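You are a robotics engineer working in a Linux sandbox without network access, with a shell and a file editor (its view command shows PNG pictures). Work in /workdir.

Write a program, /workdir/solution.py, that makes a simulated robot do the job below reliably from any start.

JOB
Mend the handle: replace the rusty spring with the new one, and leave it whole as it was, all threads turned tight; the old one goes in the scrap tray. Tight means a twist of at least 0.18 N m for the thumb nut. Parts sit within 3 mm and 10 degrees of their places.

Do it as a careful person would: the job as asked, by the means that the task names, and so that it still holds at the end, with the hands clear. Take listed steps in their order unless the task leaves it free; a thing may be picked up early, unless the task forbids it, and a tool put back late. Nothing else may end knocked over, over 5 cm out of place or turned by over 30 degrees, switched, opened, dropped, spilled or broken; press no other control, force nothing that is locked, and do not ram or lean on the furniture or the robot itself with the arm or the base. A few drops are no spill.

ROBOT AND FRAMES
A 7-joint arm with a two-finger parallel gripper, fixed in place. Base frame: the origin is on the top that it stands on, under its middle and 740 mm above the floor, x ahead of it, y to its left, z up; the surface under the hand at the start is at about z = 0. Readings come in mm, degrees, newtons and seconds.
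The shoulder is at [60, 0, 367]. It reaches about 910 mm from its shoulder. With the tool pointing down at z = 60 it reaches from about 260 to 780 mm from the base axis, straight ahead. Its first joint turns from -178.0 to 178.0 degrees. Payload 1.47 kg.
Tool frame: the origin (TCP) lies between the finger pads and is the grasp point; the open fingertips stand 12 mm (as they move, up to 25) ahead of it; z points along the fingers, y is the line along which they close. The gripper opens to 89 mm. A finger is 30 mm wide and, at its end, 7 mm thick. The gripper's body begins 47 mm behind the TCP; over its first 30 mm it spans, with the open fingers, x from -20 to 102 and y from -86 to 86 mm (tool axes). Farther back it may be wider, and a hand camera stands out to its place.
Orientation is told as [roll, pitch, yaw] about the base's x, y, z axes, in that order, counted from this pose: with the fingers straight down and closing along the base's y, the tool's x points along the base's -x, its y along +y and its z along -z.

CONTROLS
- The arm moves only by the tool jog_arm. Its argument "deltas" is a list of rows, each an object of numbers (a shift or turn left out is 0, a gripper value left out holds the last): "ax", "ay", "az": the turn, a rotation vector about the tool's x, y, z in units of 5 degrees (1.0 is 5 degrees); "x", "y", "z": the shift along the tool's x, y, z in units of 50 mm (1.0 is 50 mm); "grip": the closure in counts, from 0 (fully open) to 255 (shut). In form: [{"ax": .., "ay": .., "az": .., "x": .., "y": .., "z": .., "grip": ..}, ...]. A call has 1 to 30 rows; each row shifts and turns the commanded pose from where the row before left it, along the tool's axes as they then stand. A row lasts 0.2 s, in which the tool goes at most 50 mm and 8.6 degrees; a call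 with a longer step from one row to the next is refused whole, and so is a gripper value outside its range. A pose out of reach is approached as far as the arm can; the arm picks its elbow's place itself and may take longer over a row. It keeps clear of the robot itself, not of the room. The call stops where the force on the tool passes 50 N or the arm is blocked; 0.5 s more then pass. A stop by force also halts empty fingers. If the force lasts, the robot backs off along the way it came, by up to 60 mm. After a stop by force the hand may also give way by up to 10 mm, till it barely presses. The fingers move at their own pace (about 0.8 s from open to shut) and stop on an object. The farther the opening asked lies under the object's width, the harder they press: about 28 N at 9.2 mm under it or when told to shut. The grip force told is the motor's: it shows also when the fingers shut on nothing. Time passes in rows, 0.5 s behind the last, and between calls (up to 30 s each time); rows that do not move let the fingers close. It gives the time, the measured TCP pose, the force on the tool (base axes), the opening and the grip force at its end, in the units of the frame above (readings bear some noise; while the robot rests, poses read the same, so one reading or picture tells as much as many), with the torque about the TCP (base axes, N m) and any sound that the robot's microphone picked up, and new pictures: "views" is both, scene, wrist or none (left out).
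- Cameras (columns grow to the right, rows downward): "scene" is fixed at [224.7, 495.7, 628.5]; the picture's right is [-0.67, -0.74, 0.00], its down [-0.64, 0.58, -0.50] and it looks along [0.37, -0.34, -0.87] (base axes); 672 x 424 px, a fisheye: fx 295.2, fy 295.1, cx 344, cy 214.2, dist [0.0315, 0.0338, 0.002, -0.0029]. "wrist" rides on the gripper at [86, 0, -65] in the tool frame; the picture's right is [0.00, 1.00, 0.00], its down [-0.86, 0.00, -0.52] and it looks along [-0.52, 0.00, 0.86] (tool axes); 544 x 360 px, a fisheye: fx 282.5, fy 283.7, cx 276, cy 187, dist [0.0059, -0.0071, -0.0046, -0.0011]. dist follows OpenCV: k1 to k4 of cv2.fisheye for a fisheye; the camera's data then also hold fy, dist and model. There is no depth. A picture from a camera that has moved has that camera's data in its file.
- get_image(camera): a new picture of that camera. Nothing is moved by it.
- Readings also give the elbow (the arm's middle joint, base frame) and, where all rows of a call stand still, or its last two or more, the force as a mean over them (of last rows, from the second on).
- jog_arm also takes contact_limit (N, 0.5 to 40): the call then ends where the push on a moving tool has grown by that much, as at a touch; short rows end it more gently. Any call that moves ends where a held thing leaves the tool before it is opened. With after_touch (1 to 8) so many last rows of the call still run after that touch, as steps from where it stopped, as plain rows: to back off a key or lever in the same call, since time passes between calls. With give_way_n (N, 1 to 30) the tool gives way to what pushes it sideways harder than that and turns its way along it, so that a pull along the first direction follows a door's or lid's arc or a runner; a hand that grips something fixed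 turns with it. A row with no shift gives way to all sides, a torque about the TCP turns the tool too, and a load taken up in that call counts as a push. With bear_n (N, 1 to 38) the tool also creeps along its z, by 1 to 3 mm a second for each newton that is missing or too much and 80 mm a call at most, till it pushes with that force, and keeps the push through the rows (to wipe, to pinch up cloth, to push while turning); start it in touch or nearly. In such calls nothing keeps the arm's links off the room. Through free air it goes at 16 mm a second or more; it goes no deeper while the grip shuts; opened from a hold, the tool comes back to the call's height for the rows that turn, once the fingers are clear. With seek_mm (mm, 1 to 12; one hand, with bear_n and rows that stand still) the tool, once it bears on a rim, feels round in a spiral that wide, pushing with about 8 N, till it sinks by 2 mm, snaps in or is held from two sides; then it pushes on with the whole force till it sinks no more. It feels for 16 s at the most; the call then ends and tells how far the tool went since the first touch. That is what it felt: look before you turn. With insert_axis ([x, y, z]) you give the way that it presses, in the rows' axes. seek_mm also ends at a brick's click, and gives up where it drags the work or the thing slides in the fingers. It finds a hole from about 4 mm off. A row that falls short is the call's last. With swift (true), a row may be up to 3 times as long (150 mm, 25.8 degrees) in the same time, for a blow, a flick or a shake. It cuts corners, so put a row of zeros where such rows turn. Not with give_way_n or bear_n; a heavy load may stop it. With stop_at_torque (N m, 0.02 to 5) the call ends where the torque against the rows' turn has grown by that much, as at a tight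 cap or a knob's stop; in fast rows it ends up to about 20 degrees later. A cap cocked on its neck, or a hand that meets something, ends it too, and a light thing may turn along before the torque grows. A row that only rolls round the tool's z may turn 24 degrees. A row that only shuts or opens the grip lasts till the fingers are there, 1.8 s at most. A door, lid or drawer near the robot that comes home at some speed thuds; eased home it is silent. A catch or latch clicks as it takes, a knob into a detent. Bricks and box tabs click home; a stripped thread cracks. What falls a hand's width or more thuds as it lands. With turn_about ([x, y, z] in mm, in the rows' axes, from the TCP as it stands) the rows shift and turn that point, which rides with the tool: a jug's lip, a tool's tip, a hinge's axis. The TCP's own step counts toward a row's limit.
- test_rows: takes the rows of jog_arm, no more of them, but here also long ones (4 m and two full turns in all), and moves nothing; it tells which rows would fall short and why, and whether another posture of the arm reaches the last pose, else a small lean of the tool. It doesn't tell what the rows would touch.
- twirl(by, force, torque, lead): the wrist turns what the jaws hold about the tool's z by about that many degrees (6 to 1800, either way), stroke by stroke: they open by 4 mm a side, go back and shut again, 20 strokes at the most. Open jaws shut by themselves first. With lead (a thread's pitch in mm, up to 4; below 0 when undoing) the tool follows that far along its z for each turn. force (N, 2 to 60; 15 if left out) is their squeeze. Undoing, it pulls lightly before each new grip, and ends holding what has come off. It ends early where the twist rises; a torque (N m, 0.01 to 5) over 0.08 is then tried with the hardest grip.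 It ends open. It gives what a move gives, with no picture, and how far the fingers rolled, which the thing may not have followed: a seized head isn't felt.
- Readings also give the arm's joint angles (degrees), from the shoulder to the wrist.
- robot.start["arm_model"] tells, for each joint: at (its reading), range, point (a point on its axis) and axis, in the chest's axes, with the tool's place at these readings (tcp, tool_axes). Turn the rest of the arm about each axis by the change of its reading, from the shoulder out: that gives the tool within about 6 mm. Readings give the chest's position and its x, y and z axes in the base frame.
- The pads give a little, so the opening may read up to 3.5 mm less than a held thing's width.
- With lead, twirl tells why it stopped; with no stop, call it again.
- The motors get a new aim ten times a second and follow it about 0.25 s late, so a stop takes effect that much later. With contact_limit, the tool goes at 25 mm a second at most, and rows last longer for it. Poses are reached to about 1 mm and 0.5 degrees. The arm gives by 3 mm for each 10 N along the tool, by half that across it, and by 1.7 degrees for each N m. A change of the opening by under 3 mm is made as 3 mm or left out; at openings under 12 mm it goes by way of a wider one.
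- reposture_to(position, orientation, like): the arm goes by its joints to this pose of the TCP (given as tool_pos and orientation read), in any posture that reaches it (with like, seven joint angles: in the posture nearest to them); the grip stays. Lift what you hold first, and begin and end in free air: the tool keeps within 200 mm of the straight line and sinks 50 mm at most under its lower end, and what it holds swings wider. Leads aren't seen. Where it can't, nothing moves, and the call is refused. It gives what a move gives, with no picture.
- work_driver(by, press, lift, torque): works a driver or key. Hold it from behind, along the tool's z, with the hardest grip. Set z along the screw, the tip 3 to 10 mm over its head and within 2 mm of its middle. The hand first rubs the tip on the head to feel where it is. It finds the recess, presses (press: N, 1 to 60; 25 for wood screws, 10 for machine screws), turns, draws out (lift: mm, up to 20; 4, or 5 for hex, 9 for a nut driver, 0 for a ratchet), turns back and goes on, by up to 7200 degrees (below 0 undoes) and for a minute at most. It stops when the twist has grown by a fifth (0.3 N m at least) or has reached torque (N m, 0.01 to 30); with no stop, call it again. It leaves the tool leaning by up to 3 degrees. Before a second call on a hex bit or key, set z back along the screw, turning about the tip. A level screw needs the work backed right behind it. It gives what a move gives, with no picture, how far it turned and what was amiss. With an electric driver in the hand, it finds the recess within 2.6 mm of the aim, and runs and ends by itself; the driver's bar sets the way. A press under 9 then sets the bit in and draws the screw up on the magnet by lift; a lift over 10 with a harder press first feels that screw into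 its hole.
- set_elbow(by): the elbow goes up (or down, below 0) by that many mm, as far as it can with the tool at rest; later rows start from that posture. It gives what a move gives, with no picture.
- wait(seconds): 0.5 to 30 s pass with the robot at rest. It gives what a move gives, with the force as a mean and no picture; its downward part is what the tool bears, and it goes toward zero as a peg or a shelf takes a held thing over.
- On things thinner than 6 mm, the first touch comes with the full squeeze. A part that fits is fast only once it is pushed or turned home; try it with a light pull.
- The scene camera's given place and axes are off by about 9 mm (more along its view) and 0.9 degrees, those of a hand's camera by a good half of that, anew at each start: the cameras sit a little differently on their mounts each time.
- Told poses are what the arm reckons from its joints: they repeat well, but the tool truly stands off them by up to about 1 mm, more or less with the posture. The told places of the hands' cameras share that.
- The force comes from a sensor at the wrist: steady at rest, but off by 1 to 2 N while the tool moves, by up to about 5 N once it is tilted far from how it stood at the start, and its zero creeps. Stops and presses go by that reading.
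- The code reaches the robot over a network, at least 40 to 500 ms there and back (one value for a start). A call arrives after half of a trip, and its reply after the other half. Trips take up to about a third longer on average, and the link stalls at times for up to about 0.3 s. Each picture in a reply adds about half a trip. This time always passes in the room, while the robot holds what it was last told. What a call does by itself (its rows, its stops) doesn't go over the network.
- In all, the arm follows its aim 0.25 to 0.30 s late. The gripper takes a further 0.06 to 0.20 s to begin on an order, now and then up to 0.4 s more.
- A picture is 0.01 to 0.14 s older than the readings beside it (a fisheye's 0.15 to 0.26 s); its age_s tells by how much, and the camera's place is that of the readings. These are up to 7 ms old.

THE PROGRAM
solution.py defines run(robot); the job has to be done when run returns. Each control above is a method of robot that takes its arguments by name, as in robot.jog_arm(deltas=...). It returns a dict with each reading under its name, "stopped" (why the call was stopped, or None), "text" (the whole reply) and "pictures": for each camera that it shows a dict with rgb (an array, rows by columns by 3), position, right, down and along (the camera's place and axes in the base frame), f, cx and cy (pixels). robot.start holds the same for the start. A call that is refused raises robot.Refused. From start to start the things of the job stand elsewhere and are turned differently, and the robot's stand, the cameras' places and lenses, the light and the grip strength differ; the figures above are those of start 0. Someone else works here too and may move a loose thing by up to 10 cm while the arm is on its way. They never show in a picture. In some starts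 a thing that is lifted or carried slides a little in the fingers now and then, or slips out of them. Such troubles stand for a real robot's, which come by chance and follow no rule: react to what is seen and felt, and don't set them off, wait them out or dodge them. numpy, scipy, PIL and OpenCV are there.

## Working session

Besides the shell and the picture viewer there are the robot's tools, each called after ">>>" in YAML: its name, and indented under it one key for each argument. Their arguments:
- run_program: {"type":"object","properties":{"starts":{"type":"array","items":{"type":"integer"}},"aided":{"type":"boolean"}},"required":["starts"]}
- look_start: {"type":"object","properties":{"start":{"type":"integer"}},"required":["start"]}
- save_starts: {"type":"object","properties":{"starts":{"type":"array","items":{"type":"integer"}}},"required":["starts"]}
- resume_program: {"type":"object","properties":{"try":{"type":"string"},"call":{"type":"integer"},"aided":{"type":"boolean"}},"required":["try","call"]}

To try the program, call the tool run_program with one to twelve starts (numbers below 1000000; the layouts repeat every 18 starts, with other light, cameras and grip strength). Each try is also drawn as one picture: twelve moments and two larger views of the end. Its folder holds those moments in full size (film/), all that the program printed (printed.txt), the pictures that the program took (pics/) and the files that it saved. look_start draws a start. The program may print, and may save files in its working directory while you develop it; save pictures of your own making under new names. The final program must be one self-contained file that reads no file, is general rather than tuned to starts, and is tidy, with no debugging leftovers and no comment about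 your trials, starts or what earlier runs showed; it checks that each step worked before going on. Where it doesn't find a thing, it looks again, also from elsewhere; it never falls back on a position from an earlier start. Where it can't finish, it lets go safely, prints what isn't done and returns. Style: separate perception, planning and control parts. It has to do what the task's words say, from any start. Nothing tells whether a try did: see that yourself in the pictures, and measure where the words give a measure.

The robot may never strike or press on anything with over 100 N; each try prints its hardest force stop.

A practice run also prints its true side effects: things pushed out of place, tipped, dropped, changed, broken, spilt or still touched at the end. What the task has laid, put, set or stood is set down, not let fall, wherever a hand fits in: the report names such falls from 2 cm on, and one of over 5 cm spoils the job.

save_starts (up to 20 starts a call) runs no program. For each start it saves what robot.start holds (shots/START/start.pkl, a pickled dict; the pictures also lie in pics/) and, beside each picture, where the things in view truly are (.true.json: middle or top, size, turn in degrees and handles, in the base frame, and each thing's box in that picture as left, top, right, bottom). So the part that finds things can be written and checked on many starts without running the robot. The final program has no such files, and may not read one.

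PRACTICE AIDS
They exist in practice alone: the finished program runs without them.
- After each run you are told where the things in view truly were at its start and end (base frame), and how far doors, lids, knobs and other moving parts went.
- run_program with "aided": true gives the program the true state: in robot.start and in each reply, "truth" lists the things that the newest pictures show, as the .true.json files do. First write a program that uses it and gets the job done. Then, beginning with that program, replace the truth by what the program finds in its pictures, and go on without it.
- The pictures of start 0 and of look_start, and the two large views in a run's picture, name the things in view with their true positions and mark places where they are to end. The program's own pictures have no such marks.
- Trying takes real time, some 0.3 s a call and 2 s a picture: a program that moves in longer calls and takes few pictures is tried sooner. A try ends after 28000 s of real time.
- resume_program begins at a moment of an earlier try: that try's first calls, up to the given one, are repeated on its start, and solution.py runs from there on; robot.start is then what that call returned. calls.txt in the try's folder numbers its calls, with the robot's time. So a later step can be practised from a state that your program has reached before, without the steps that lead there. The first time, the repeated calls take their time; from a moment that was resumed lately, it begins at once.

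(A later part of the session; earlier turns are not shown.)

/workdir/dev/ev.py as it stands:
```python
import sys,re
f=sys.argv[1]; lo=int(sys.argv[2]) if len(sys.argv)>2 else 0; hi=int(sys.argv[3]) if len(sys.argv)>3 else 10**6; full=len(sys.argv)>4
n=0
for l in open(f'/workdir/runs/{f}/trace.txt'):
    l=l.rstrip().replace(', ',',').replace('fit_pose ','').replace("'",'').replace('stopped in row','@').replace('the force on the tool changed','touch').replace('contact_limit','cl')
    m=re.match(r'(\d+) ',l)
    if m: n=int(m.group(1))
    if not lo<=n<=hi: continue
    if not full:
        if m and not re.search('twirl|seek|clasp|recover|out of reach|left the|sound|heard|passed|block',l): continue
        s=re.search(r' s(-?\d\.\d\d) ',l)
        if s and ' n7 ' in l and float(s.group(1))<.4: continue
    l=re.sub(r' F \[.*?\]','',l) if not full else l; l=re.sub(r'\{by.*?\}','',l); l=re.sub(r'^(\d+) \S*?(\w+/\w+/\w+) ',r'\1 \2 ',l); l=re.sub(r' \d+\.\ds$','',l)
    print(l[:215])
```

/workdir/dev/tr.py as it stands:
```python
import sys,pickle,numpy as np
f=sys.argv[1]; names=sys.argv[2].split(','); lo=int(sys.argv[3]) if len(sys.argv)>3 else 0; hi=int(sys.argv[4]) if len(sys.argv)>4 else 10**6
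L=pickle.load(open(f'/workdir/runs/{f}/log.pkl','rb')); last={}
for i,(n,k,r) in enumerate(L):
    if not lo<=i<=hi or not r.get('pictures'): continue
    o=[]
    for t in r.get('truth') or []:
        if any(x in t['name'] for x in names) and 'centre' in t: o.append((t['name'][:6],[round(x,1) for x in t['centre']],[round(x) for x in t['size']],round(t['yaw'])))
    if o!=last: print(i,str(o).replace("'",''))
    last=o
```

```bash
cd /workdir; python3 dev/ev.py 014_start28 60 175 | grep -v "scrap tray\|spring" | cut -c1-170; python3 dev/ev.py 014_start28 146 162 full | cut -c1-170
```

```text
66 take_from_seat/clasp/grip t468 [490.1,-231.7,114.1] [0.2,0.3,135.0] g 26.1 j [-42,25,13,124,-11,32,25]
   # plan_set_down ([334.6,-387.4,24.1],[135.0,0.0,0.0])
80 take_from_seat/clasp/grip t498 [497.9,-224.1,106.5] [-0.1,0.0,-45.0] g 56.2 j [-70,35,44,121,-40,39,-134]
   # plan_set_down ([483.1,-450.2,21.5],[45.0,0.0,0.0])
96 take_from_seat/clasp/grip t533 [490.1,-231.6,97.1] [0.1,0.1,134.9] g 24.2 j [-33,27,5,124,-5,29,20]
   # plan_set_down ([319.9,-111.1,32.1],[135.0,0.1,0.0])
   # plan_grasp (([641.6,-325.9,28.2],[150.3,0.0,0.0]),40)
125 pick_up/clasp/grip t590 [641.8,-326.4,28.1] [0.1,-0.3,150.1] g 22.2 j [-25,64,-7,68,8,48,-3]
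   # plan_grasp (([483.6,-451.1,21.8],[45.1,0.0,0.0]),72)
   # latch tongue n1 ([491.2,-457.3,2.0],[44.8,0.0,0.0]) d[0.5,0.9,0.0] s1.02
152 pick_up/clasp/grip t641 [484.3,-449.8,22.9] [0.0,0.2,44.6] g 56.2 j [-28,59,-24,86,31,42,71]
   # plan_set_down ([483.4,-450.3,22.9],[44.8,0.0,0.0])
   # plan_grasp (([482.8,-450.8,21.8],[44.8,0.0,0.0]),72)
   # latch tongue n1 ([490.2,-458.3,2.0],[44.5,0.0,0.0]) d[0.3,-0.4,0.0] s1.02
167 pick_up/clasp/grip t667 [482.6,-451.0,22.2] [0.0,-0.2,44.4] g 56.2 j [-28,59,-24,86,31,42,71]
   # plan_set_down ([482.8,-450.4,22.2],[44.9,0.0,0.0])
   # plan_grasp (([483.6,-451.5,21.8],[45.0,0.0,0.0]),72)
146 pick_up/settle/move t631 [484.4,-451.0,57.5] [-0.1,-0.1,45.1] F [0.1,0.4,0.6] g 70.6 j [-27,54,-25,87,30,45,71]
147 pick_up/settle/move t632 [483.9,-449.5,56.3] [-0.1,-0.1,44.6] F [-0.4,0.4,0.5] g 70.6 j [-27,54,-25,88,30,45,72]
148 pick_up/settle/move t633 [483.7,-450.5,56.7] [-0.1,-0.1,44.6] F [-0.1,0.4,0.5] g 70.6 j [-27,54,-25,87,30,45,72]
149 pick_up/feel_down/move t636 [484.1,-450.4,25.9] [0.3,0.2,45.1] F [-0.2,0.5,0.6] g 70.6 j [-28,58,-24,85,30,43,71] {cl: 6}
150 pick_up/feel_down/move t638 [484.1,-450.8,18.8] [0.1,0.1,45.1] F [-0.8,0.7,1.6] g 70.6 j [-28,59,-24,85,31,42,71] {cl: 3} @ 6: touch by as much as was asked; the comm
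151 fetch/pick_up/move t639 [484.3,-449.9,23.1] [0.0,0.2,44.6] F [-0.2,0.4,0.6] g 70.6 j [-28,59,-24,86,31,42,71]
152 pick_up/clasp/grip t641 [484.3,-449.8,22.9] [0.0,0.2,44.6] F [-0.1,0.4,0.7] g 56.2 j [-28,59,-24,86,31,42,71]
153 pick_up/rise/move t643 [483.7,-448.9,67.8] [0.1,0.2,44.6] F [0.0,0.5,-0.2] g 56.2 j [-26,53,-26,88,29,46,72]
   # plan_set_down ([483.4,-450.3,22.9],[44.8,0.0,0.0])
154 set_down/travel/move t644 [484.3,-450.4,67.6] [-0.3,-0.2,44.7] F [0.0,0.6,0.0] g 56.2 j [-26,53,-26,88,29,45,72]
155 set_down/feel_down/move t647 [482.5,-450.4,32.5] [0.1,0.2,44.6] F [-0.2,0.6,0.0] g 56.2 j [-27,58,-24,86,30,43,71] {cl: 6}
156 set_down/feel_down/move t649 [483.0,-450.4,22.7] [0.1,0.2,44.6] F [0.0,0.3,0.5] g 56.2 j [-28,59,-24,86,30,42,71] {cl: 3} @ 7: touch by as much as was asked; the comm
157 set_down/release/grip t651 [483.0,-450.4,22.7] [0.1,0.2,44.6] F [0.0,0.3,0.4] g 67.5 j [-28,59,-24,86,30,42,71]
158 release/rise/move t653 [483.6,-449.6,68.4] [0.1,0.2,44.6] F [0.0,0.4,0.3] g 67.5 j [-26,53,-26,88,29,46,72]
   # plan_grasp (([482.8,-450.8,21.8],[44.8,0.0,0.0]),72)
159 fetch/pick_up/grip t654 [483.2,-449.8,68.0] [0.0,0.1,45.0] F [-0.1,0.3,0.5] g 72.5 j [-26,53,-26,88,29,46,72]
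160 pick_up/travel/move t656 [483.0,-450.8,66.7] [0.0,0.1,45.0] F [-0.1,0.2,0.5] g 72.5 j [-26,53,-26,88,29,46,72]
161 fetch/pick_up/look t657 [482.8,-450.7,66.5] [0.0,0.1,44.9] F [-0.1,0.2,0.5] g 72.5 j [-26,53,-26,88,29,46,72] {views: wrist}
   # latch tongue n1 ([490.2,-458.3,2.0],[44.5,0.0,0.0]) d[0.3,-0.4,0.0] s1.02
162 pick_up/settle/move t658 [483.6,-451.6,56.4] [-0.2,-0.2,44.5] F [0.6,0.2,0.8] g 72.5 j [-27,54,-25,87,30,45,71]
```

```bash
cd /workdir; python3 dev/ev.py 014_start29 226 275 full | cut -c1-250;  python3 dev/tr.py 014_start29 nut,bridge 226 290
```

```text
226 pick_up/feel_down/move t802 [420.0,59.7,24.1] [0.3,0.1,-179.9] F [-0.7,-0.2,1.7] g 42.8 j [37,30,-18,144,50,11,-28] {cl: 3} @ 6: touch by as much as was asked; the commanded pose now lies on the rows line,as far
227 fetch/pick_up/move t803 [418.4,60.2,25.1] [-0.2,0.0,-179.3] F [-0.2,0.2,0.3] g 42.8 j [37,30,-18,144,50,12,-29]
228 pick_up/clasp/grip t804 [418.7,60.2,25.3] [-0.2,0.0,-179.4] F [-0.7,0.0,1.3] g 26.0 j [37,30,-18,144,50,12,-29]
229 pick_up/rise/move t806 [418.4,60.2,70.0] [-0.2,0.0,-179.3] F [-0.3,0.2,-0.4] g 26.0 j [47,21,-31,148,38,17,-19]
230 lower_into/travel/move t809 [338.2,-183.1,150.1] [-0.2,0.0,-179.4] F [-0.2,0.2,-0.2] g 26.0 j [31,-11,-68,156,-21,30,-19]
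231 lower_into/check_hold/look t810 [338.6,-183.0,149.9] [-0.2,0.0,-179.4] F [-0.1,0.1,-0.4] g 26.0 j [31,-11,-68,156,-20,30,-19] {views: wrist}
   # bridge plate n1 ([338.2,-181.7,126.0],[-179.7,0.0,0.0]) d[-0.8,1.3,-0.6] s0.78
232 lower_into/settle/move t812 [340.5,-183.5,139.5] [-0.2,0.0,-179.4] F [0.0,0.1,-0.5] g 26.0 j [37,-6,-73,156,-13,26,-24]
233 lower_into/settle/move t812 [340.6,-183.7,139.6] [-0.2,0.0,-179.4] F [-0.3,0.1,-0.2] g 26.0 j [37,-6,-73,156,-13,26,-24]
234 lower_into/feel_down/move t815 [340.4,-184.5,131.1] [-0.2,0.0,-179.4] F [-0.2,0.3,0.2] g 26.0 j [43,-1,-77,156,-2,24,-32] {cl: 3} @ 7: touch by as much as was asked; the commanded pose now lies on the rows line,
235 fit_plate/lower_into/seek t825 [340.0,-182.8,114.1] [0.4,2.0,-179.3] F [-0.6,2.5,8.6] g 26.0 j [35,7,-64,158,23,19,-51] {bear_n: 6,seek_mm: 4}
236 lower_into/feel_down/move t826 [340.0,-182.7,114.2] [0.5,2.0,-179.4] F [-0.1,0.5,3.4] g 26.0 j [36,7,-64,158,23,18,-51] {cl: 3} @ 1: touch by as much as was asked; the commanded pose now lies on the rows line,as
237 fit_plate/release/grip t828 [339.5,-182.7,114.0] [0.5,2.0,-179.4] F [-0.2,-0.1,0.3] g 36.4 j [36,7,-64,158,23,18,-51]
238 release/rise/move t830 [337.7,-182.3,159.1] [0.6,2.1,-179.4] F [-0.1,0.3,0.3] g 36.4 j [25,-15,-63,158,-26,30,-16]
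239 confirm_seated/looks_at_handle/grip t831 [337.6,-182.2,158.8] [0.6,2.0,-179.4] F [-0.4,0.1,0.3] g 70.0 j [25,-15,-63,158,-26,30,-16]
240 looks_at_handle/travel/move t833 [339.4,-182.6,149.6] [0.0,0.0,135.2] F [-0.2,0.3,0.5] g 70.0 j [20,-8,-56,156,-13,29,21]
241 confirm_seated/looks_at_handle/look t834 [339.6,-182.6,149.8] [0.0,0.0,135.4] F [-0.2,0.2,0.3] g 70.0 j [20,-8,-56,156,-13,29,21] {views: wrist}
242 looks_at_handle/travel/move t838 [339.1,-182.7,149.8] [0.2,0.0,-134.2] F [-0.5,0.4,0.4] g 70.3 j [37,-14,-74,156,-27,31,-59]
243 confirm_seated/looks_at_handle/look t839 [339.2,-182.8,149.9] [0.2,0.0,-134.4] F [-0.1,0.3,0.4] g 70.3 j [37,-14,-74,156,-27,31,-59] {views: wrist}
244 looks_at_handle/travel/move t841 [339.8,-182.4,149.5] [-0.1,-0.1,180.0] F [-0.1,0.3,0.3] g 70.3 j [28,-9,-65,156,-17,29,-20]
245 confirm_seated/looks_at_handle/look t842 [340.1,-182.5,149.8] [-0.1,0.0,-179.9] F [0.1,0.2,0.2] g 70.3 j [28,-9,-65,156,-18,29,-21] {views: wrist}
   # bridge plate n3 ([340.0,-181.8,90.5],[-179.6,0.0,0.0]) d[0.1,0.8,-1.5] s0.60
   # plan_grasp (([439.2,-62.9,27.6],[165.1,0.0,0.0]),42)
246 fetch/pick_up/grip t844 [340.1,-182.5,149.7] [-0.1,0.0,-179.9] F [-0.2,0.3,0.4] g 42.3 j [28,-9,-65,156,-18,29,-21]
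247 pick_up/travel/move t846 [439.9,-61.1,150.0] [0.1,-0.3,165.2] F [-0.1,0.9,0.2] g 42.3 j [42,6,-50,146,9,30,-1]
248 pick_up/travel/move t847 [438.5,-63.4,72.5] [-0.2,0.0,165.1] F [-0.2,0.0,0.3] g 42.3 j [30,23,-33,144,39,20,-23]
249 fetch/pick_up/look t848 [438.7,-63.1,72.9] [-0.3,0.1,165.1] F [-0.3,0.1,0.4] g 42.3 j [30,23,-33,144,39,20,-23] {views: wrist}
   # thumb nut n1 ([441.4,-61.7,7.5],[-179.9,0.0,0.0]) d[2.3,1.2,0.0] s0.92
250 pick_up/settle/move t850 [441.4,-62.2,63.4] [-0.2,0.1,165.1] F [-0.3,0.3,0.3] g 42.0 j [28,25,-31,143,41,20,-25]
251 pick_up/settle/move t850 [441.3,-62.3,63.3] [-0.3,0.1,165.2] F [-0.5,0.3,0.2] g 42.0 j [28,25,-31,143,41,20,-25]
252 pick_up/settle/move t852 [441.5,-62.1,62.5] [0.4,0.1,165.2] F [-0.3,0.1,0.5] g 42.3 j [29,26,-31,143,40,19,-24]
253 pick_up/feel_down/move t854 [441.5,-61.0,33.6] [0.1,-0.3,165.1] F [-0.5,0.1,0.4] g 42.3 j [23,31,-24,140,47,16,-29] {cl: 6}
254 pick_up/feel_down/move t855 [441.1,-61.6,27.6] [-0.2,0.1,165.0] F [-0.5,0.3,0.5] g 42.3 j [21,31,-22,140,49,15,-31] {cl: 3}
255 pick_up/clasp/grip t857 [441.5,-62.0,27.4] [-0.2,0.1,165.0] F [-0.3,0.4,0.7] g 26.3 j [21,32,-22,140,49,15,-31]
256 pick_up/rise/move t859 [441.2,-61.7,72.3] [-0.2,0.0,165.1] F [-0.3,0.0,-0.3] g 26.3 j [29,23,-32,144,38,20,-22]
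257 lower_into/travel/move t860 [441.4,-61.8,150.4] [-0.2,0.1,165.0] F [-0.5,0.2,-0.4] g 26.3 j [47,7,-54,146,12,30,-3]
258 lower_into/travel/move t863 [304.3,-182.7,150.0] [0.2,-0.2,-179.6] F [-0.5,0.1,-0.1] g 26.3 j [22,-19,-65,160,-34,33,-13]
259 lower_into/travel/move t864 [303.6,-183.2,150.1] [0.0,0.3,-179.6] F [-0.3,0.3,0.0] g 26.3 j [21,-20,-65,161,-34,32,-13]
260 lower_into/check_hold/look t865 [303.7,-183.1,150.2] [0.0,0.3,-179.6] F [-0.2,0.3,-0.1] g 26.3 j [21,-20,-65,161,-34,32,-13] {views: wrist}
   # thumb nut n1 ([303.7,-181.7,129.8],[-164.5,0.1,0.2]) d[0.0,1.2,-0.5] s0.95
261 lower_into/settle/move t866 [304.4,-184.4,142.5] [0.0,0.2,-179.7] F [-0.4,0.0,-0.1] g 26.3 j [24,-17,-68,161,-33,30,-14]
262 lower_into/feel_down/move t868 [305.0,-184.4,133.6] [0.2,-0.2,-179.6] F [-0.3,-0.1,0.2] g 26.3 j [27,-14,-71,161,-30,27,-16] {cl: 3} @ 7: touch by as much as was asked; the commanded pose now lies on the rows li
263 fit_nut/lower_into/seek t877 [308.4,-183.6,119.2] [-1.0,-2.2,178.1] F [-2.2,1.3,6.6] g 24.9 j [43,-5,-82,160,-12,24,-25] {bear_n: 6,seek_mm: 4} @ 10: the force on the tool passed its limit at 56 N (the readings 
264 lower_into/feel_down/move t879 [308.8,-183.4,124.9] [-1.0,-2.4,178.1] F [-0.2,0.3,0.0] g 24.9 j [37,-8,-77,159,-18,26,-21] {cl: 3}
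265 fit_nut/lower_into/move t881 [308.2,-183.7,149.9] [-1.0,-2.4,178.1] F [-0.6,0.4,-0.4] g 24.9 j [25,-16,-66,158,-28,35,-14] {cl: 15}
266 lower_into/check_hold/look t882 [308.3,-183.7,149.8] [-1.0,-2.4,178.1] F [-0.5,0.4,-0.4] g 24.9 j [25,-16,-66,158,-28,35,-14] {views: wrist}
   # thumb nut n1 ([305.4,-181.6,129.5],[-166.8,-2.2,-1.4]) d[-2.0,0.3,0.0] s0.29
267 lower_into/settle/move t883 [304.0,-183.7,142.4] [0.3,0.0,-178.5] F [-0.2,0.3,-0.5] g 24.9 j [23,-17,-66,161,-33,30,-15]
268 lower_into/settle/move t884 [304.5,-184.6,142.1] [0.3,-0.1,-178.6] F [-0.4,0.1,-0.1] g 24.9 j [23,-16,-67,161,-32,30,-15]
269 lower_into/settle/move t885 [304.2,-184.3,141.6] [-0.1,0.0,-178.6] F [-0.3,0.1,-0.1] g 24.9 j [24,-16,-67,161,-32,30,-16]
270 lower_into/feel_down/move t888 [303.7,-184.0,125.6] [-0.1,0.0,-178.6] F [-0.1,0.1,-0.3] g 24.9 j [30,-11,-74,162,-26,24,-20] {cl: 3}
271 fit_nut/screw_down/twirl t908 [303.6,-183.1,121.8] [-0.3,0.1,171.0] F [3.4,-1.4,-1.9] g 5.6 j [15,-5,-55,162,-11,21,-20]  fingers rolled: 190.0 | stopped: the grip shut on nothing
272 screw_down/level_hand/move t909 [303.6,-183.1,121.8] [-0.3,0.1,171.0] F [1.6,-1.0,0.1] g 5.6 j [15,-5,-55,162,-11,21,-20]
273 fit_nut/screw_down/twirl t936 [303.7,-182.5,121.9] [0.0,-0.1,123.6] F [-0.2,0.3,0.6] g 12.3 j [-1,-4,-37,162,-7,21,24]  fingers rolled: 209.0 | stopped: it turns too hard,or the strokes slip,at about 0.27 N m
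274 screw_down/level_hand/move t937 [303.7,-182.5,121.9] [0.0,-0.1,123.6] F [-0.1,0.4,0.3] g 12.3 j [-1,-4,-37,162,-7,21,24]
275 fit_nut/screw_down/twirl t974 [304.2,-183.3,122.0] [0.0,-0.2,85.3] F [-0.4,0.0,0.2] g 12.3 j [-12,-3,-26,162,-4,21,60]  fingers rolled: 204.0 | stopped: it turns too hard,or the strokes slip,at about 0.13 N m
231 [(bridge, [337.0, -183.0, 127.0], [102, 26, 4], -179), (thumb , [518.0, -21.0, 8.0], [27, 27, 15], -180), (thumb , [439.0, -63.0, 8.0], [27, 27, 15], -8)]
241 [(bridge, [339.0, -183.0, 92.0], [102, 26, 4], -179), (thumb , [518.0, -21.0, 8.0], [27, 27, 15], -180), (thumb , [439.0, -63.0, 8.0], [27, 27, 15], -8)]
260 [(bridge, [339.0, -183.0, 92.0], [102, 26, 4], -179), (thumb , [518.0, -21.0, 8.0], [27, 27, 15], -180), (thumb , [302.0, -183.0, 130.0], [27, 27, 15], 9)]
266 [(bridge, [340.0, -183.0, 92.0], [102, 26, 4], -180), (thumb , [518.0, -21.0, 8.0], [27, 27, 15], -180), (thumb , [304.0, -183.0, 138.0], [27, 27, 15], 20)]
286 [(bridge, [340.0, -183.0, 93.0], [102, 26, 4], 180), (thumb , [518.0, -21.0, 8.0], [27, 27, 15], -180), (thumb , [335.0, -212.0, 94.0], [27, 27, 15], -42)]
```

```bash
cd /workdir; python3 dev/ev.py 014_start27 214 294 full | grep -v "search\|inspect\|scrap" | cut -c1-230 | head -60;  python3 dev/tr.py 014_start27 nut 200 290
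```

```text
214 lower_into/travel/move t763 [153.5,-282.8,150.1] [0.0,-0.2,179.7] F [0.1,-0.1,-0.3] g 26.6 j [59,18,-124,162,29,31,-92]
215 lower_into/travel/move t764 [153.8,-282.3,149.8] [-0.1,0.2,179.6] F [0.3,0.3,0.1] g 26.6 j [59,18,-125,162,29,31,-92]
216 lower_into/check_hold/look t765 [153.8,-282.3,149.8] [-0.1,0.2,179.6] F [-0.1,-0.1,-0.2] g 26.6 j [59,18,-125,162,29,31,-92] {views: wrist}
   # thumb nut n1 ([154.3,-283.3,130.3],[-135.4,0.2,0.1]) d[-0.1,-0.9,0.4] s0.98
217 lower_into/settle/move t766 [153.2,-281.4,141.1] [-0.1,0.2,179.6] F [-0.2,0.0,0.1] g 26.6 j [58,15,-123,163,28,28,-91]
218 lower_into/feel_down/move t768 [152.9,-281.3,133.5] [0.0,-0.3,179.6] F [0.0,-0.2,0.7] g 26.6 j [55,13,-121,163,26,26,-89] {cl: 3} @ 6: touch by as much as was asked; the commanded pose now lies on the rows line,
219 fit_nut/lower_into/seek t778 [153.5,-283.3,120.0] [-0.5,-0.5,179.8] F [-0.2,2.7,12.0] g 26.6 j [46,7,-114,163,18,22,-84] {bear_n: 6,seek_mm: 4}
220 lower_into/feel_down/move t780 [153.5,-283.0,120.0] [-0.5,-0.5,179.8] F [0.3,-0.8,0.9] g 26.6 j [46,8,-114,163,18,22,-84] {cl: 3} @ 2: touch by as much as was asked; the commanded pose now lies on the rows line,
221 fit_nut/lower_into/move t782 [153.5,-283.1,149.7] [-0.5,-0.5,179.8] F [-0.1,0.0,0.1] g 26.6 j [56,18,-122,162,29,32,-92] {cl: 15}
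222 lower_into/check_hold/look t783 [153.7,-283.2,150.2] [-0.5,-0.4,179.8] F [-0.1,0.0,0.1] g 26.6 j [56,18,-122,162,30,32,-92] {views: wrist}
   # thumb nut n1 ([154.8,-283.9,131.0],[-135.2,0.1,-0.6]) d[0.7,0.2,0.3] s0.35
223 lower_into/settle/move t784 [153.3,-280.4,141.2] [-0.1,0.2,-179.7] F [0.0,-0.2,0.2] g 26.6 j [56,16,-121,163,30,29,-93]
224 lower_into/settle/move t785 [153.7,-281.6,140.8] [-0.1,0.2,-179.2] F [0.1,0.1,0.1] g 26.6 j [56,16,-121,163,29,29,-93]
225 lower_into/settle/move t786 [153.6,-281.6,140.6] [0.0,-0.3,-179.2] F [-0.2,0.0,0.1] g 26.6 j [55,16,-120,163,29,28,-92]
226 lower_into/feel_down/move t789 [153.0,-281.0,125.8] [0.0,-0.3,-179.2] F [0.1,0.2,1.0] g 26.6 j [50,11,-116,163,24,23,-89] {cl: 3} @ 9: touch by as much as was asked; the commanded pose now lies on the rows line,
227 fit_nut/screw_down/twirl t811 [154.2,-281.7,122.6] [-0.1,-0.1,80.4] F [-0.8,-1.4,0.7] g 5.5 j [33,22,-94,161,49,30,-7]  heard: thud | fingers rolled: 280.0 | stopped: the grip shut on nothing
228 screw_down/level_hand/move t812 [154.2,-281.7,122.6] [0.0,-0.1,80.4] F [-0.1,1.8,4.7] g 5.5 j [33,22,-94,161,49,30,-7]
229 fit_nut/screw_down/twirl t884 [154.4,-283.3,126.5] [-0.4,-0.2,-37.1] F [-0.2,0.2,0.4] g 12.6 j [32,45,-91,158,69,49,98]  fingers rolled: 826.0 | stopped: it turns too hard,or the strokes slip,at about 0.21 N m
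230 screw_down/level_hand/move t885 [154.4,-283.3,126.4] [-0.1,0.3,-37.1] F [-0.1,0.3,0.2] g 12.6 j [31,45,-91,158,68,49,98]
231 fit_nut/screw_down/twirl t960 [153.9,-283.5,127.9] [0.1,-0.5,-85.4] F [-0.1,0.1,0.6] g 12.6 j [31,49,-91,158,71,53,145]  fingers rolled: 673.0
232 screw_down/level_hand/move t961 [154.0,-283.6,127.9] [0.0,0.0,-85.3] F [-0.2,0.2,0.5] g 12.6 j [31,49,-91,158,71,53,145]
233 fit_nut/screw_down/twirl t1047 [153.6,-282.7,127.4] [0.4,-0.6,-71.3] F [0.1,0.6,0.5] g 12.6 j [31,48,-91,158,71,52,130]  fingers rolled: 681.0
234 screw_down/level_hand/move t1048 [154.1,-282.9,127.4] [0.0,0.3,-71.3] F [-0.3,0.4,0.3] g 12.6 j [31,48,-91,157,70,53,131]
235 fit_nut/screw_down/twirl t1119 [153.6,-283.5,127.7] [1.3,0.2,-33.0] F [-0.3,0.5,0.6] g 12.6 j [29,53,-91,156,72,58,91]  fingers rolled: 462.0
236 screw_down/level_hand/move t1120 [153.9,-283.3,127.7] [-0.1,0.1,-33.0] F [-0.3,0.3,0.2] g 12.6 j [31,53,-91,157,73,57,91]
237 fit_nut/screw_down/twirl t1190 [153.6,-284.0,127.4] [0.6,0.0,-87.2] F [-0.1,0.6,0.3] g 12.6 j [30,50,-91,157,72,55,145]  fingers rolled: 579.0
238 screw_down/level_hand/move t1191 [154.1,-284.4,127.4] [-0.2,0.3,-86.9] F [-0.1,-0.2,0.5] g 12.6 j [30,51,-91,157,71,55,146]
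239 fit_nut/screw_down/move t1192 [153.5,-283.9,149.9] [-0.1,0.2,-86.8] F [0.0,0.5,0.4] g 12.6 j [34,52,-97,157,67,58,148]
   # thumb nut n7 ([100.0,-131.3,3.2],[179.6,0.0,0.0]) d[-2.7,4.7,-4.3] s0.69
   # thumb nut n7 ([189.5,-305.5,72.0],[179.6,0.0,0.0]) d[-0.0,1.0,3.5] s0.21
   # thumb nut n7 ([237.2,-291.0,17.3],[179.6,0.0,0.0]) d[1.5,4.4,1.8] s0.13
   # thumb nut n7 ([243.8,-289.5,9.2],[179.6,0.0,0.0]) d[2.7,3.4,1.7] s0.08
   # thumb nut n3 ([99.2,-128.3,1.7],[-90.1,41.3,-2.2]) d[-0.2,0.6,-0.5] s0.77
   # plan_grasp None
   # thumb nut n7 ([100.2,-131.6,3.7],[179.6,0.0,0.0]) d[-2.5,4.4,-3.8] s0.70
   # thumb nut n7 ([189.3,-305.8,72.8],[179.6,0.0,0.0]) d[-0.2,0.8,4.3] s0.22
   # thumb nut n7 ([237.2,-291.0,17.4],[179.6,0.0,0.0]) d[1.5,4.4,1.9] s0.13
   # thumb nut n7 ([244.0,-289.6,9.1],[179.6,0.0,0.0]) d[2.9,3.3,1.6] s0.08
   # thumb nut n3 ([99.8,-131.5,3.5],[179.2,1.1,8.5]) d[0.1,-0.2,0.0] s0.76
   # plan_grasp (([96.8,-142.1,31.2],[74.2,-25.0,0.0]),42)
282 fetch/pick_up/grip t1290 [133.0,-239.3,150.1] [0.0,-0.1,161.9] F [-0.7,0.3,0.7] g 42.2 j [72,27,-135,171,35,34,-78]
283 pick_up/travel/move t1294 [91.6,-159.2,71.4] [0.0,-25.3,73.9] F [-0.2,0.1,0.8] g 42.2 j [22,-10,-115,169,-5,32,20]
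284 fetch/pick_up/look t1295 [91.6,-159.5,71.5] [0.1,-25.2,74.0] F [-0.1,0.5,0.8] g 42.2 j [22,-10,-115,169,-5,32,20] {views: wrist}
   # thumb nut n1 ([97.3,-138.6,7.5],[179.2,0.0,0.0]) d[-2.4,-7.2,0.0] s0.66
285 pick_up/settle/move t1297 [89.9,-164.2,63.2] [-0.3,-24.9,74.1] F [-0.3,0.6,0.8] g 42.2 j [28,-14,-123,168,-12,30,24]
286 pick_up/settle/move t1298 [91.1,-163.7,63.1] [0.3,-24.6,74.4] F [-0.2,0.8,0.5] g 42.2 j [28,-13,-123,168,-13,30,25]
287 pick_up/settle/move t1299 [89.7,-163.2,62.9] [0.0,-25.2,73.9] F [-0.1,0.5,0.5] g 42.2 j [28,-14,-124,168,-13,30,24]
288 pick_up/feel_down/move t1301 [94.2,-151.4,36.6] [-0.3,-24.9,74.6] F [-0.2,0.5,1.0] g 42.2 j [41,-21,-141,168,-27,23,34] {cl: 6}
289 pick_up/feel_down/move t1302 [94.7,-149.9,31.4] [0.2,-24.7,74.2] F [-0.2,0.4,0.7] g 42.2 j [44,-22,-145,168,-29,22,36] {cl: 3}
290 pick_up/clasp/grip t1304 [93.9,-150.5,34.0] [0.3,-24.8,74.2] F [-0.3,0.3,2.3] g 0.0 j [43,-22,-143,168,-28,22,35]  @ 1: the force on the tool passed its limit at 53 N (the readings are from after the stop); the 
291 recover/grip t1305 [93.9,-150.5,34.0] [0.3,-24.8,74.2] F [-0.3,0.3,0.8] g 34.0 j [43,-22,-143,168,-28,22,35]
292 recover/move t1308 [94.1,-150.7,63.1] [0.3,-24.8,74.2] F [0.0,0.6,0.4] g 34.0 j [25,-12,-119,170,-11,28,24] {cl: 20} out of reach,approached as far as the arm can: row 7 (row 7: the arm would meet the robots bod
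293 recover/move t1309 [94.1,-150.9,63.0] [0.2,-24.8,74.2] F [-0.1,0.9,0.6] g 34.0 j [25,-12,-120,170,-11,28,24] {cl: 20} out of reach,approached as far as the arm can: row 1 (row 1: the arm would meet the robots bo
294 recover/move t1310 [94.1,-150.8,63.0] [0.3,-24.8,74.2] F [-0.1,0.8,0.5] g 34.0 j [25,-12,-120,170,-11,28,24] {cl: 20} out of reach,approached as far as the arm can: row 1 (row 1: the arm would meet the robots bo
200 [(thumb , [349.0, -344.0, 8.0], [27, 27, 15], 179), (thumb , [288.0, -182.0, 8.0], [27, 27, 15], 180)]
216 [(thumb , [349.0, -344.0, 8.0], [27, 27, 15], 179), (thumb , [154.0, -282.0, 130.0], [27, 27, 15], -136)]
222 [(thumb , [349.0, -344.0, 8.0], [27, 27, 15], 179), (thumb , [154.0, -283.0, 138.0], [27, 27, 15], -136)]
242 []
```

View /workdir/runs/014_start27/film.png

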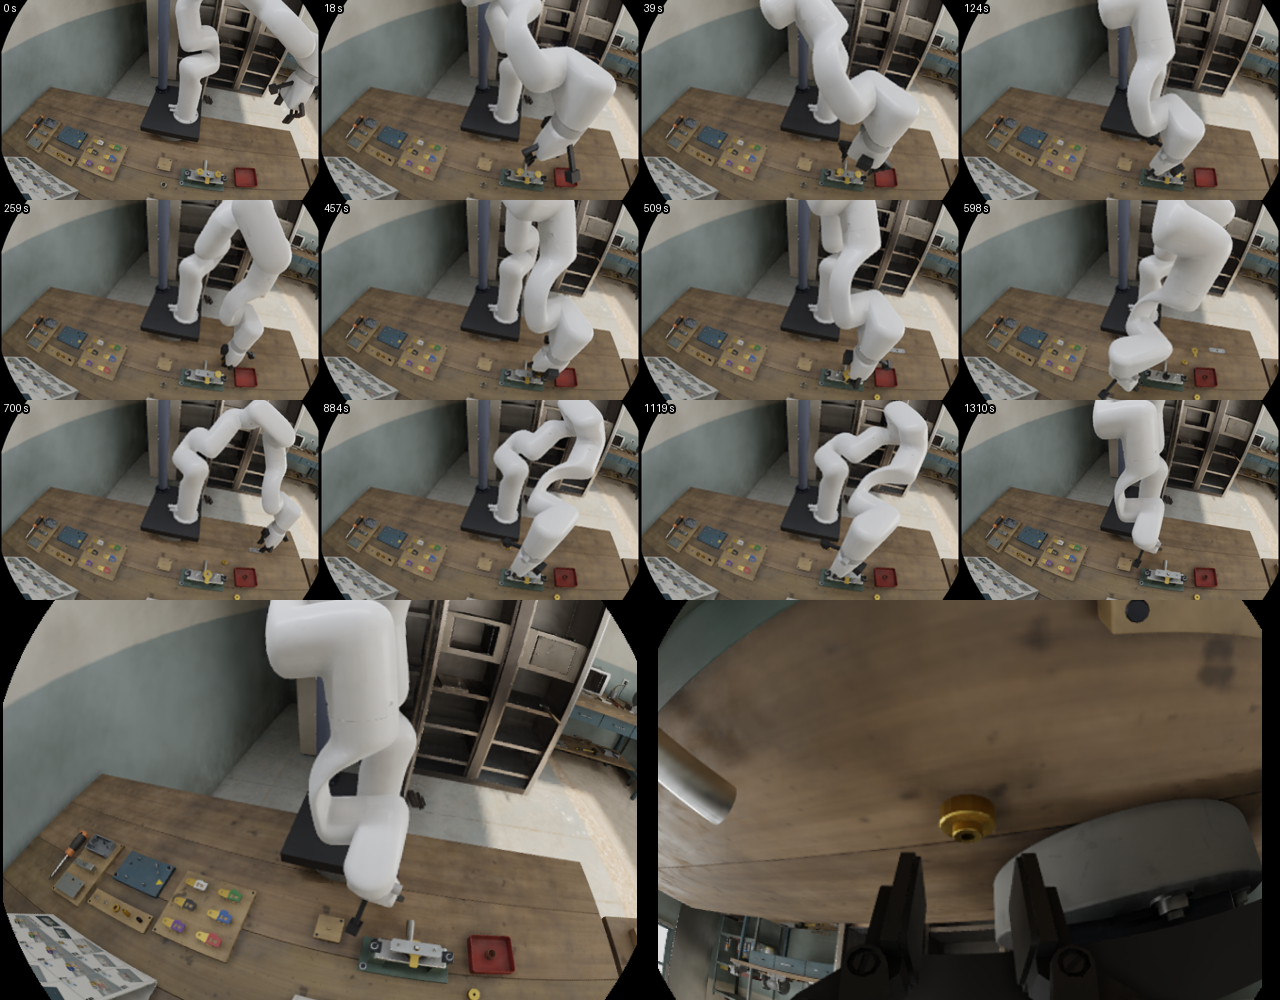

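```bash
cd /workdir; python3 dev/ev.py 014_start30 100 200 full | grep -v "search\|inspect\|scrap\|travel\|settle" | cut -c1-210 | head -70;  python3 dev/tr.py 014_start30 "new spring" 100 260
```

```text
102 set_down/feel_down/move t681 [447.0,-246.3,41.4] [0.3,-0.2,-179.1] F [-0.3,0.3,-1.0] g 24.0 j [-17,33,-13,129,20,20,-48] {cl: 6}
103 set_down/feel_down/move t683 [447.2,-246.1,32.0] [-0.2,-0.1,-179.1] F [-0.2,0.3,-0.3] g 24.0 j [-18,35,-12,128,21,19,-49] {cl: 3} @ 7: touch by as much as was asked; the commanded pose now lies on the rows 
104 set_down/release/grip t685 [446.1,-246.2,31.9] [-0.2,-0.1,-179.1] F [-0.5,0.6,-0.4] g 36.0 j [-18,35,-12,128,21,19,-49]
105 release/rise/move t687 [446.1,-246.1,76.6] [-0.2,-0.2,-179.1] F [-0.3,0.2,-0.9] g 36.0 j [-15,27,-16,130,18,25,-46]
   # rusty spring n3 ([447.3,-244.5,15.1],[-178.3,0.3,-0.9]) d[0.2,0.0,0.2] s0.59
   # new spring n3 ([319.7,-217.6,11.6],[-179.8,-1.6,0.5]) d[0.1,0.2,0.3] s0.71
   # plan_grasp (([319.7,-217.6,31.7],[90.2,0.0,0.0]),40)
118 fetch/pick_up/grip t711 [319.9,-217.9,149.6] [-0.1,-0.1,-70.2] F [-0.2,0.5,-0.5] g 40.0 j [-7,-4,-34,156,-5,28,-146]
120 fetch/pick_up/look t718 [319.8,-217.8,77.0] [-0.1,-0.4,90.0] F [-0.4,0.4,-0.5] g 40.0 j [6,18,-39,153,41,18,20] {views: wrist}
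   # new spring n1 ([320.7,-218.9,11.6],[-179.8,0.0,0.0]) d[1.0,-1.3,0.0] s0.62
124 pick_up/feel_down/move t722 [320.3,-218.9,37.3] [0.0,0.1,90.4] F [-0.3,0.2,-0.7] g 40.0 j [-5,26,-24,149,56,12,8] {cl: 6}
125 pick_up/feel_down/move t724 [320.0,-218.2,31.7] [0.0,0.1,90.4] F [-0.2,0.4,-0.7] g 40.0 j [-5,28,-23,148,59,12,5] {cl: 3}
126 pick_up/clasp/grip t726 [320.0,-218.3,31.7] [-0.1,-0.4,90.4] F [-0.4,0.5,-0.5] g 22.4 j [-5,28,-24,148,59,13,5]
127 pick_up/rise/move t728 [320.2,-218.6,76.6] [-0.1,-0.4,90.4] F [-0.3,0.5,-0.6] g 22.4 j [7,18,-39,152,41,18,19]
131 lower_into/check_hold/look t734 [240.3,-283.7,149.9] [-0.1,0.0,-179.3] F [-0.3,0.5,-1.0] g 22.4 j [22,-28,-86,153,-47,39,-24] {views: wrist}
   # new spring n1 ([244.1,-282.0,129.6],[-89.5,0.0,0.4]) d[3.1,1.0,-0.2] s0.67
135 lower_into/feel_down/move t739 [236.0,-284.7,130.4] [-0.2,-0.2,-178.8] F [-0.4,0.4,-1.0] g 22.4 j [29,-26,-95,153,-48,35,-25] {cl: 3} @ 5: touch by as much as was asked; the commanded pose now lies on the r
136 lower_into/feel_down/move t740 [236.2,-284.6,130.2] [-0.3,-0.1,-178.8] F [-0.4,0.8,-0.8] g 22.4 j [29,-26,-95,153,-48,35,-25] {cl: 5} @ 3: touch by as much as was asked; the commanded pose now lies on the r
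137 fit_spring/lower_into/seek t756 [240.4,-279.9,100.3] [0.1,-0.3,-179.4] F [-0.3,0.7,0.0] g 22.4 j [43,-26,-110,153,-56,30,-18] {bear_n: 6,seek_mm: 4} @ 10: it sank and bears again,or is held from two sides; 
138 lower_into/feel_down/move t757 [240.5,-279.9,100.3] [0.1,-0.3,-179.4] F [-0.5,0.3,-0.6] g 22.4 j [43,-26,-110,153,-56,30,-18] {cl: 3} @ 2: touch by as much as was asked; the commanded pose now lies on the r
139 fit_spring/lower_into/seek t764 [237.3,-283.0,100.5] [0.2,0.3,-179.8] F [0.0,0.6,0.2] g 22.4 j [42,-26,-110,153,-56,29,-18] {bear_n: 6,seek_mm: 4} @ 10: it sank and bears again,or is held from two sides; th
140 lower_into/feel_down/move t765 [237.3,-283.0,100.5] [0.2,0.3,-179.8] F [-0.1,0.4,-0.3] g 22.4 j [42,-26,-110,153,-56,29,-18] {cl: 3} @ 2: touch by as much as was asked; the commanded pose now lies on the ro
141 fit_spring/lower_into/move t768 [236.9,-283.0,149.3] [0.2,0.2,-179.8] F [-0.5,0.3,-1.0] g 22.4 j [20,-27,-85,154,-47,38,-25] {cl: 15}
142 lower_into/check_hold/look t769 [237.0,-282.9,149.2] [0.2,0.3,-179.8] F [-0.6,0.5,-1.1] g 22.4 j [20,-27,-85,154,-47,38,-25] {views: wrist}
   # new spring n1 ([240.6,-281.7,128.9],[-90.0,-0.3,0.7]) d[-0.3,-0.4,0.0] s0.70
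146 lower_into/feel_down/move t777 [237.5,-283.4,100.4] [0.2,0.3,-178.2] F [0.0,0.6,-0.8] g 22.4 j [43,-25,-111,153,-55,29,-20] {cl: 3} @ 20: touch by as much as was asked; the commanded pose now lies on the ro
147 fit_spring/lower_into/seek t785 [240.1,-279.7,100.1] [0.5,0.1,-178.4] F [-0.6,0.2,-0.5] g 22.4 j [43,-25,-110,153,-56,29,-19] {bear_n: 6,seek_mm: 6} @ 10: it sank and bears again,or is held from two sides; 
148 lower_into/feel_down/move t786 [240.1,-279.8,100.1] [0.4,0.1,-178.5] F [-0.4,0.4,-0.3] g 22.4 j [43,-25,-111,153,-56,29,-19] {cl: 3} @ 2: touch by as much as was asked; the commanded pose now lies on the ro
149 fit_spring/lower_into/seek t793 [237.0,-282.8,100.3] [0.7,0.8,-179.1] F [0.6,-0.1,-0.1] g 21.9 j [42,-25,-111,153,-56,28,-19] {bear_n: 6,seek_mm: 6} @ 10: it sank and bears again,or is held from two sides; 
150 lower_into/feel_down/move t794 [237.0,-282.8,100.3] [0.7,0.8,-179.1] F [0.1,0.5,-0.1] g 21.9 j [42,-25,-111,153,-56,28,-19] {cl: 3} @ 2: touch by as much as was asked; the commanded pose now lies on the row
151 fit_spring/lower_into/move t797 [237.3,-283.2,150.0] [0.7,0.8,-179.1] F [-0.2,0.1,-0.9] g 21.9 j [19,-27,-84,154,-47,37,-25] {cl: 15}
152 lower_into/check_hold/look t798 [237.6,-283.1,150.0] [0.7,0.8,-179.1] F [-0.1,0.3,-0.9] g 21.9 j [19,-27,-84,154,-47,37,-25] {views: wrist}
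   # new spring n1 ([241.6,-281.9,130.1],[-89.3,-0.8,1.2]) d[0.2,0.2,0.4] s0.69
154 lower_into/feel_down/move t801 [237.7,-284.0,129.0] [0.0,0.0,179.9] F [0.4,1.7,0.0] g 21.9 j [30,-24,-95,154,-47,33,-24] {cl: 3} @ 6: touch by as much as was asked; the commanded pose now lies on the rows l
155 lower_into/feel_down/move t805 [237.7,-283.4,100.5] [0.1,0.0,179.8] F [0.5,1.4,0.1] g 21.9 j [44,-24,-112,153,-54,28,-19] {cl: 5} @ 17: touch by as much as was asked; the commanded pose now lies on the rows
156 fit_spring/lower_into/seek t814 [240.4,-280.1,100.0] [0.3,0.0,179.6] F [-0.8,0.1,0.1] g 21.9 j [44,-24,-111,153,-54,28,-18] {bear_n: 6,seek_mm: 6} @ 10: it sank and bears again,or is held from two sides; th
157 lower_into/feel_down/move t815 [240.6,-280.0,100.0] [0.2,0.0,179.6] F [-0.3,0.5,-0.3] g 21.9 j [44,-24,-111,153,-54,28,-18] {cl: 3} @ 2: touch by as much as was asked; the commanded pose now lies on the row
158 fit_spring/lower_into/seek t822 [237.3,-282.6,100.1] [0.5,0.4,179.1] F [0.0,0.0,-0.8] g 21.9 j [44,-24,-111,153,-54,28,-18] {bear_n: 6,seek_mm: 6} @ 10: it sank and bears again,or is held from two sides; th
159 lower_into/feel_down/move t823 [237.3,-282.6,100.1] [0.5,0.4,179.1] F [-0.2,0.5,-0.5] g 21.9 j [44,-24,-111,153,-54,28,-18] {cl: 3} @ 2: touch by as much as was asked; the commanded pose now lies on the row
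160 fit_spring/lower_into/move t826 [236.9,-281.6,150.2] [0.5,0.5,179.2] F [-0.2,0.5,-0.7] g 21.9 j [19,-26,-83,154,-45,37,-24] {cl: 15}
161 lower_into/check_hold/look t827 [236.7,-281.6,150.0] [0.5,0.4,179.1] F [-0.3,0.3,-0.7] g 21.9 j [19,-26,-83,154,-45,37,-24] {views: wrist}
   # new spring n1 ([240.4,-280.4,130.2],[-91.1,-0.6,0.8]) d[-0.2,0.0,0.1] s0.72
165 lower_into/feel_down/move t832 [237.1,-284.0,129.0] [-0.1,0.1,-178.9] F [0.2,0.9,-0.4] g 21.9 j [30,-23,-95,154,-46,33,-26] {cl: 3} @ 5: touch by as much as was asked; the commanded pose now lies on the row
166 lower_into/feel_down/move t834 [237.6,-283.3,114.1] [-0.1,0.1,-178.9] F [1.1,1.2,-1.0] g 21.9 j [38,-23,-104,153,-49,30,-24] {cl: 5} @ 10: touch by as much as was asked; the commanded pose now lies on the r
167 fit_spring/lower_into/seek t854 [242.5,-281.7,99.8] [0.4,-0.7,179.9] F [-0.5,-0.4,-0.2] g 21.9 j [46,-24,-112,152,-54,29,-18] {bear_n: 6,seek_mm: 9}
168 lower_into/feel_down/move t856 [242.2,-281.5,99.8] [0.3,-0.7,179.9] F [-0.7,0.3,-0.4] g 21.9 j [46,-24,-112,152,-54,29,-18] {cl: 3} @ 2: touch by as much as was asked; the commanded pose now lies on the row
169 fit_spring/lower_into/seek t863 [237.1,-282.9,99.8] [0.5,0.0,-180.0] F [0.0,0.7,0.4] g 21.9 j [44,-24,-112,153,-54,28,-19] {bear_n: 6,seek_mm: 9} @ 10: it sank and bears again,or is held from two sides; the
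170 lower_into/feel_down/move t864 [237.1,-282.9,99.8] [0.5,0.0,180.0] F [0.0,0.6,0.0] g 21.9 j [44,-24,-112,153,-54,28,-19] {cl: 3} @ 2: touch by as much as was asked; the commanded pose now lies on the rows l
171 fit_spring/lower_into/move t867 [237.3,-282.5,150.9] [0.5,0.0,180.0] F [-0.3,0.6,-1.2] g 21.9 j [19,-25,-83,154,-45,37,-25] {cl: 15}
   # plan_set_down ([398.4,-361.7,27.9],[-179.1,-0.4,0.0])
174 set_down/feel_down/move t873 [398.1,-361.2,37.6] [0.0,-0.7,-179.1] F [-0.3,0.5,-0.9] g 21.9 j [88,-50,-135,116,-59,40,-9] {cl: 6}
175 set_down/feel_down/move t875 [398.1,-361.7,30.8] [0.0,-0.7,-179.1] F [-0.4,0.3,-0.4] g 21.9 j [89,-52,-136,116,-60,40,-8] {cl: 3} @ 6: touch by as much as was asked; the commanded pose now lies on the rows 
176 set_down/release/grip t877 [398.1,-361.7,30.8] [0.0,-0.7,-179.1] F [-0.3,0.4,-0.7] g 35.5 j [89,-52,-136,116,-60,40,-8]
177 release/rise/move t879 [398.0,-360.9,76.3] [0.0,-0.7,-179.1] F [0.0,0.1,-0.7] g 35.5 j [84,-46,-130,118,-55,43,-11]
   # new spring n3 ([399.1,-360.2,10.9],[-89.2,0.9,1.6]) d[-0.1,-0.1,0.0] s0.73
   # plan_grasp (([399.1,-360.2,31.1],[135.8,0.0,0.0]),40)
184 fetch/pick_up/grip t892 [401.1,-360.6,150.1] [0.0,0.1,-171.8] F [-0.4,0.5,-1.1] g 40.5 j [76,-39,-119,119,-47,50,-23]
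186 fetch/pick_up/look t896 [399.3,-360.2,75.8] [0.0,-0.3,136.0] F [-0.3,0.9,-0.9] g 40.5 j [90,-42,-137,119,-47,38,29] {views: wrist}
   # new spring n1 ([399.4,-360.6,10.9],[-89.2,0.0,0.0]) d[0.3,-0.4,0.0] s0.76
190 pick_up/feel_down/move t900 [399.4,-360.6,37.4] [0.1,0.2,135.9] F [-0.1,0.8,-0.5] g 40.5 j [93,-47,-142,117,-53,35,33] {cl: 6}
191 pick_up/feel_down/move t902 [399.4,-360.4,31.0] [0.1,0.2,135.9] F [0.0,0.4,-0.5] g 40.5 j [94,-47,-142,117,-53,34,34] {cl: 3}
192 pick_up/clasp/grip t904 [399.1,-360.7,30.9] [0.1,0.2,135.9] F [0.0,0.3,-0.9] g 21.9 j [94,-48,-142,117,-53,34,34]
193 pick_up/rise/move t906 [399.2,-359.9,76.2] [0.1,0.2,135.9] F [-0.2,0.2,-1.2] g 21.9 j [90,-41,-137,119,-47,38,30]
197 lower_into/check_hold/look t911 [241.1,-282.8,150.0] [0.2,-0.2,-179.3] F [-0.1,0.7,-1.1] g 21.9 j [20,-22,-83,154,-41,36,-28] {views: wrist}
   # new spring n1 ([243.1,-281.3,129.4],[-44.4,0.2,-0.4]) d[2.0,1.3,-0.6] s0.74
199 lower_into/feel_down/move t917 [238.3,-284.0,99.9] [0.0,0.1,-179.2] F [0.2,0.6,-0.7] g 21.9 j [47,-21,-114,153,-49,26,-24] {cl: 3} @ 21: touch by as much as was asked; the commanded pose now lies on the row
200 fit_spring/release/grip t920 [238.3,-284.0,99.9] [0.0,0.1,-179.2] F [-0.3,0.5,-1.0] g 35.5 j [48,-21,-114,153,-49,26,-24]
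100 [(new sp, [319.0, -219.0, 8.0], [24, 24, 16], -108)]
131 [(new sp, [240.0, -284.0, 126.0], [24, 24, 16], -20)]
142 [(new sp, [237.0, -283.0, 126.0], [24, 24, 16], -22)]
152 [(new sp, [238.0, -283.0, 127.0], [24, 24, 16], -21)]
161 [(new sp, [237.0, -282.0, 127.0], [24, 24, 16], -23)]
179 [(new sp, [398.0, -362.0, 8.0], [24, 24, 16], -22)]
197 [(new sp, [240.0, -283.0, 127.0], [24, 24, 16], 23)]
204 [(new sp, [238.0, -284.0, 77.0], [24, 24, 16], 23)]
221 [(new sp, [240.0, -283.0, 77.0], [24, 24, 16], 23)]
236 [(new sp, [239.0, -283.0, 77.0], [24, 24, 16], 23)]
253 [(new sp, [238.0, -283.0, 77.0], [24, 24, 16], 24)]
```

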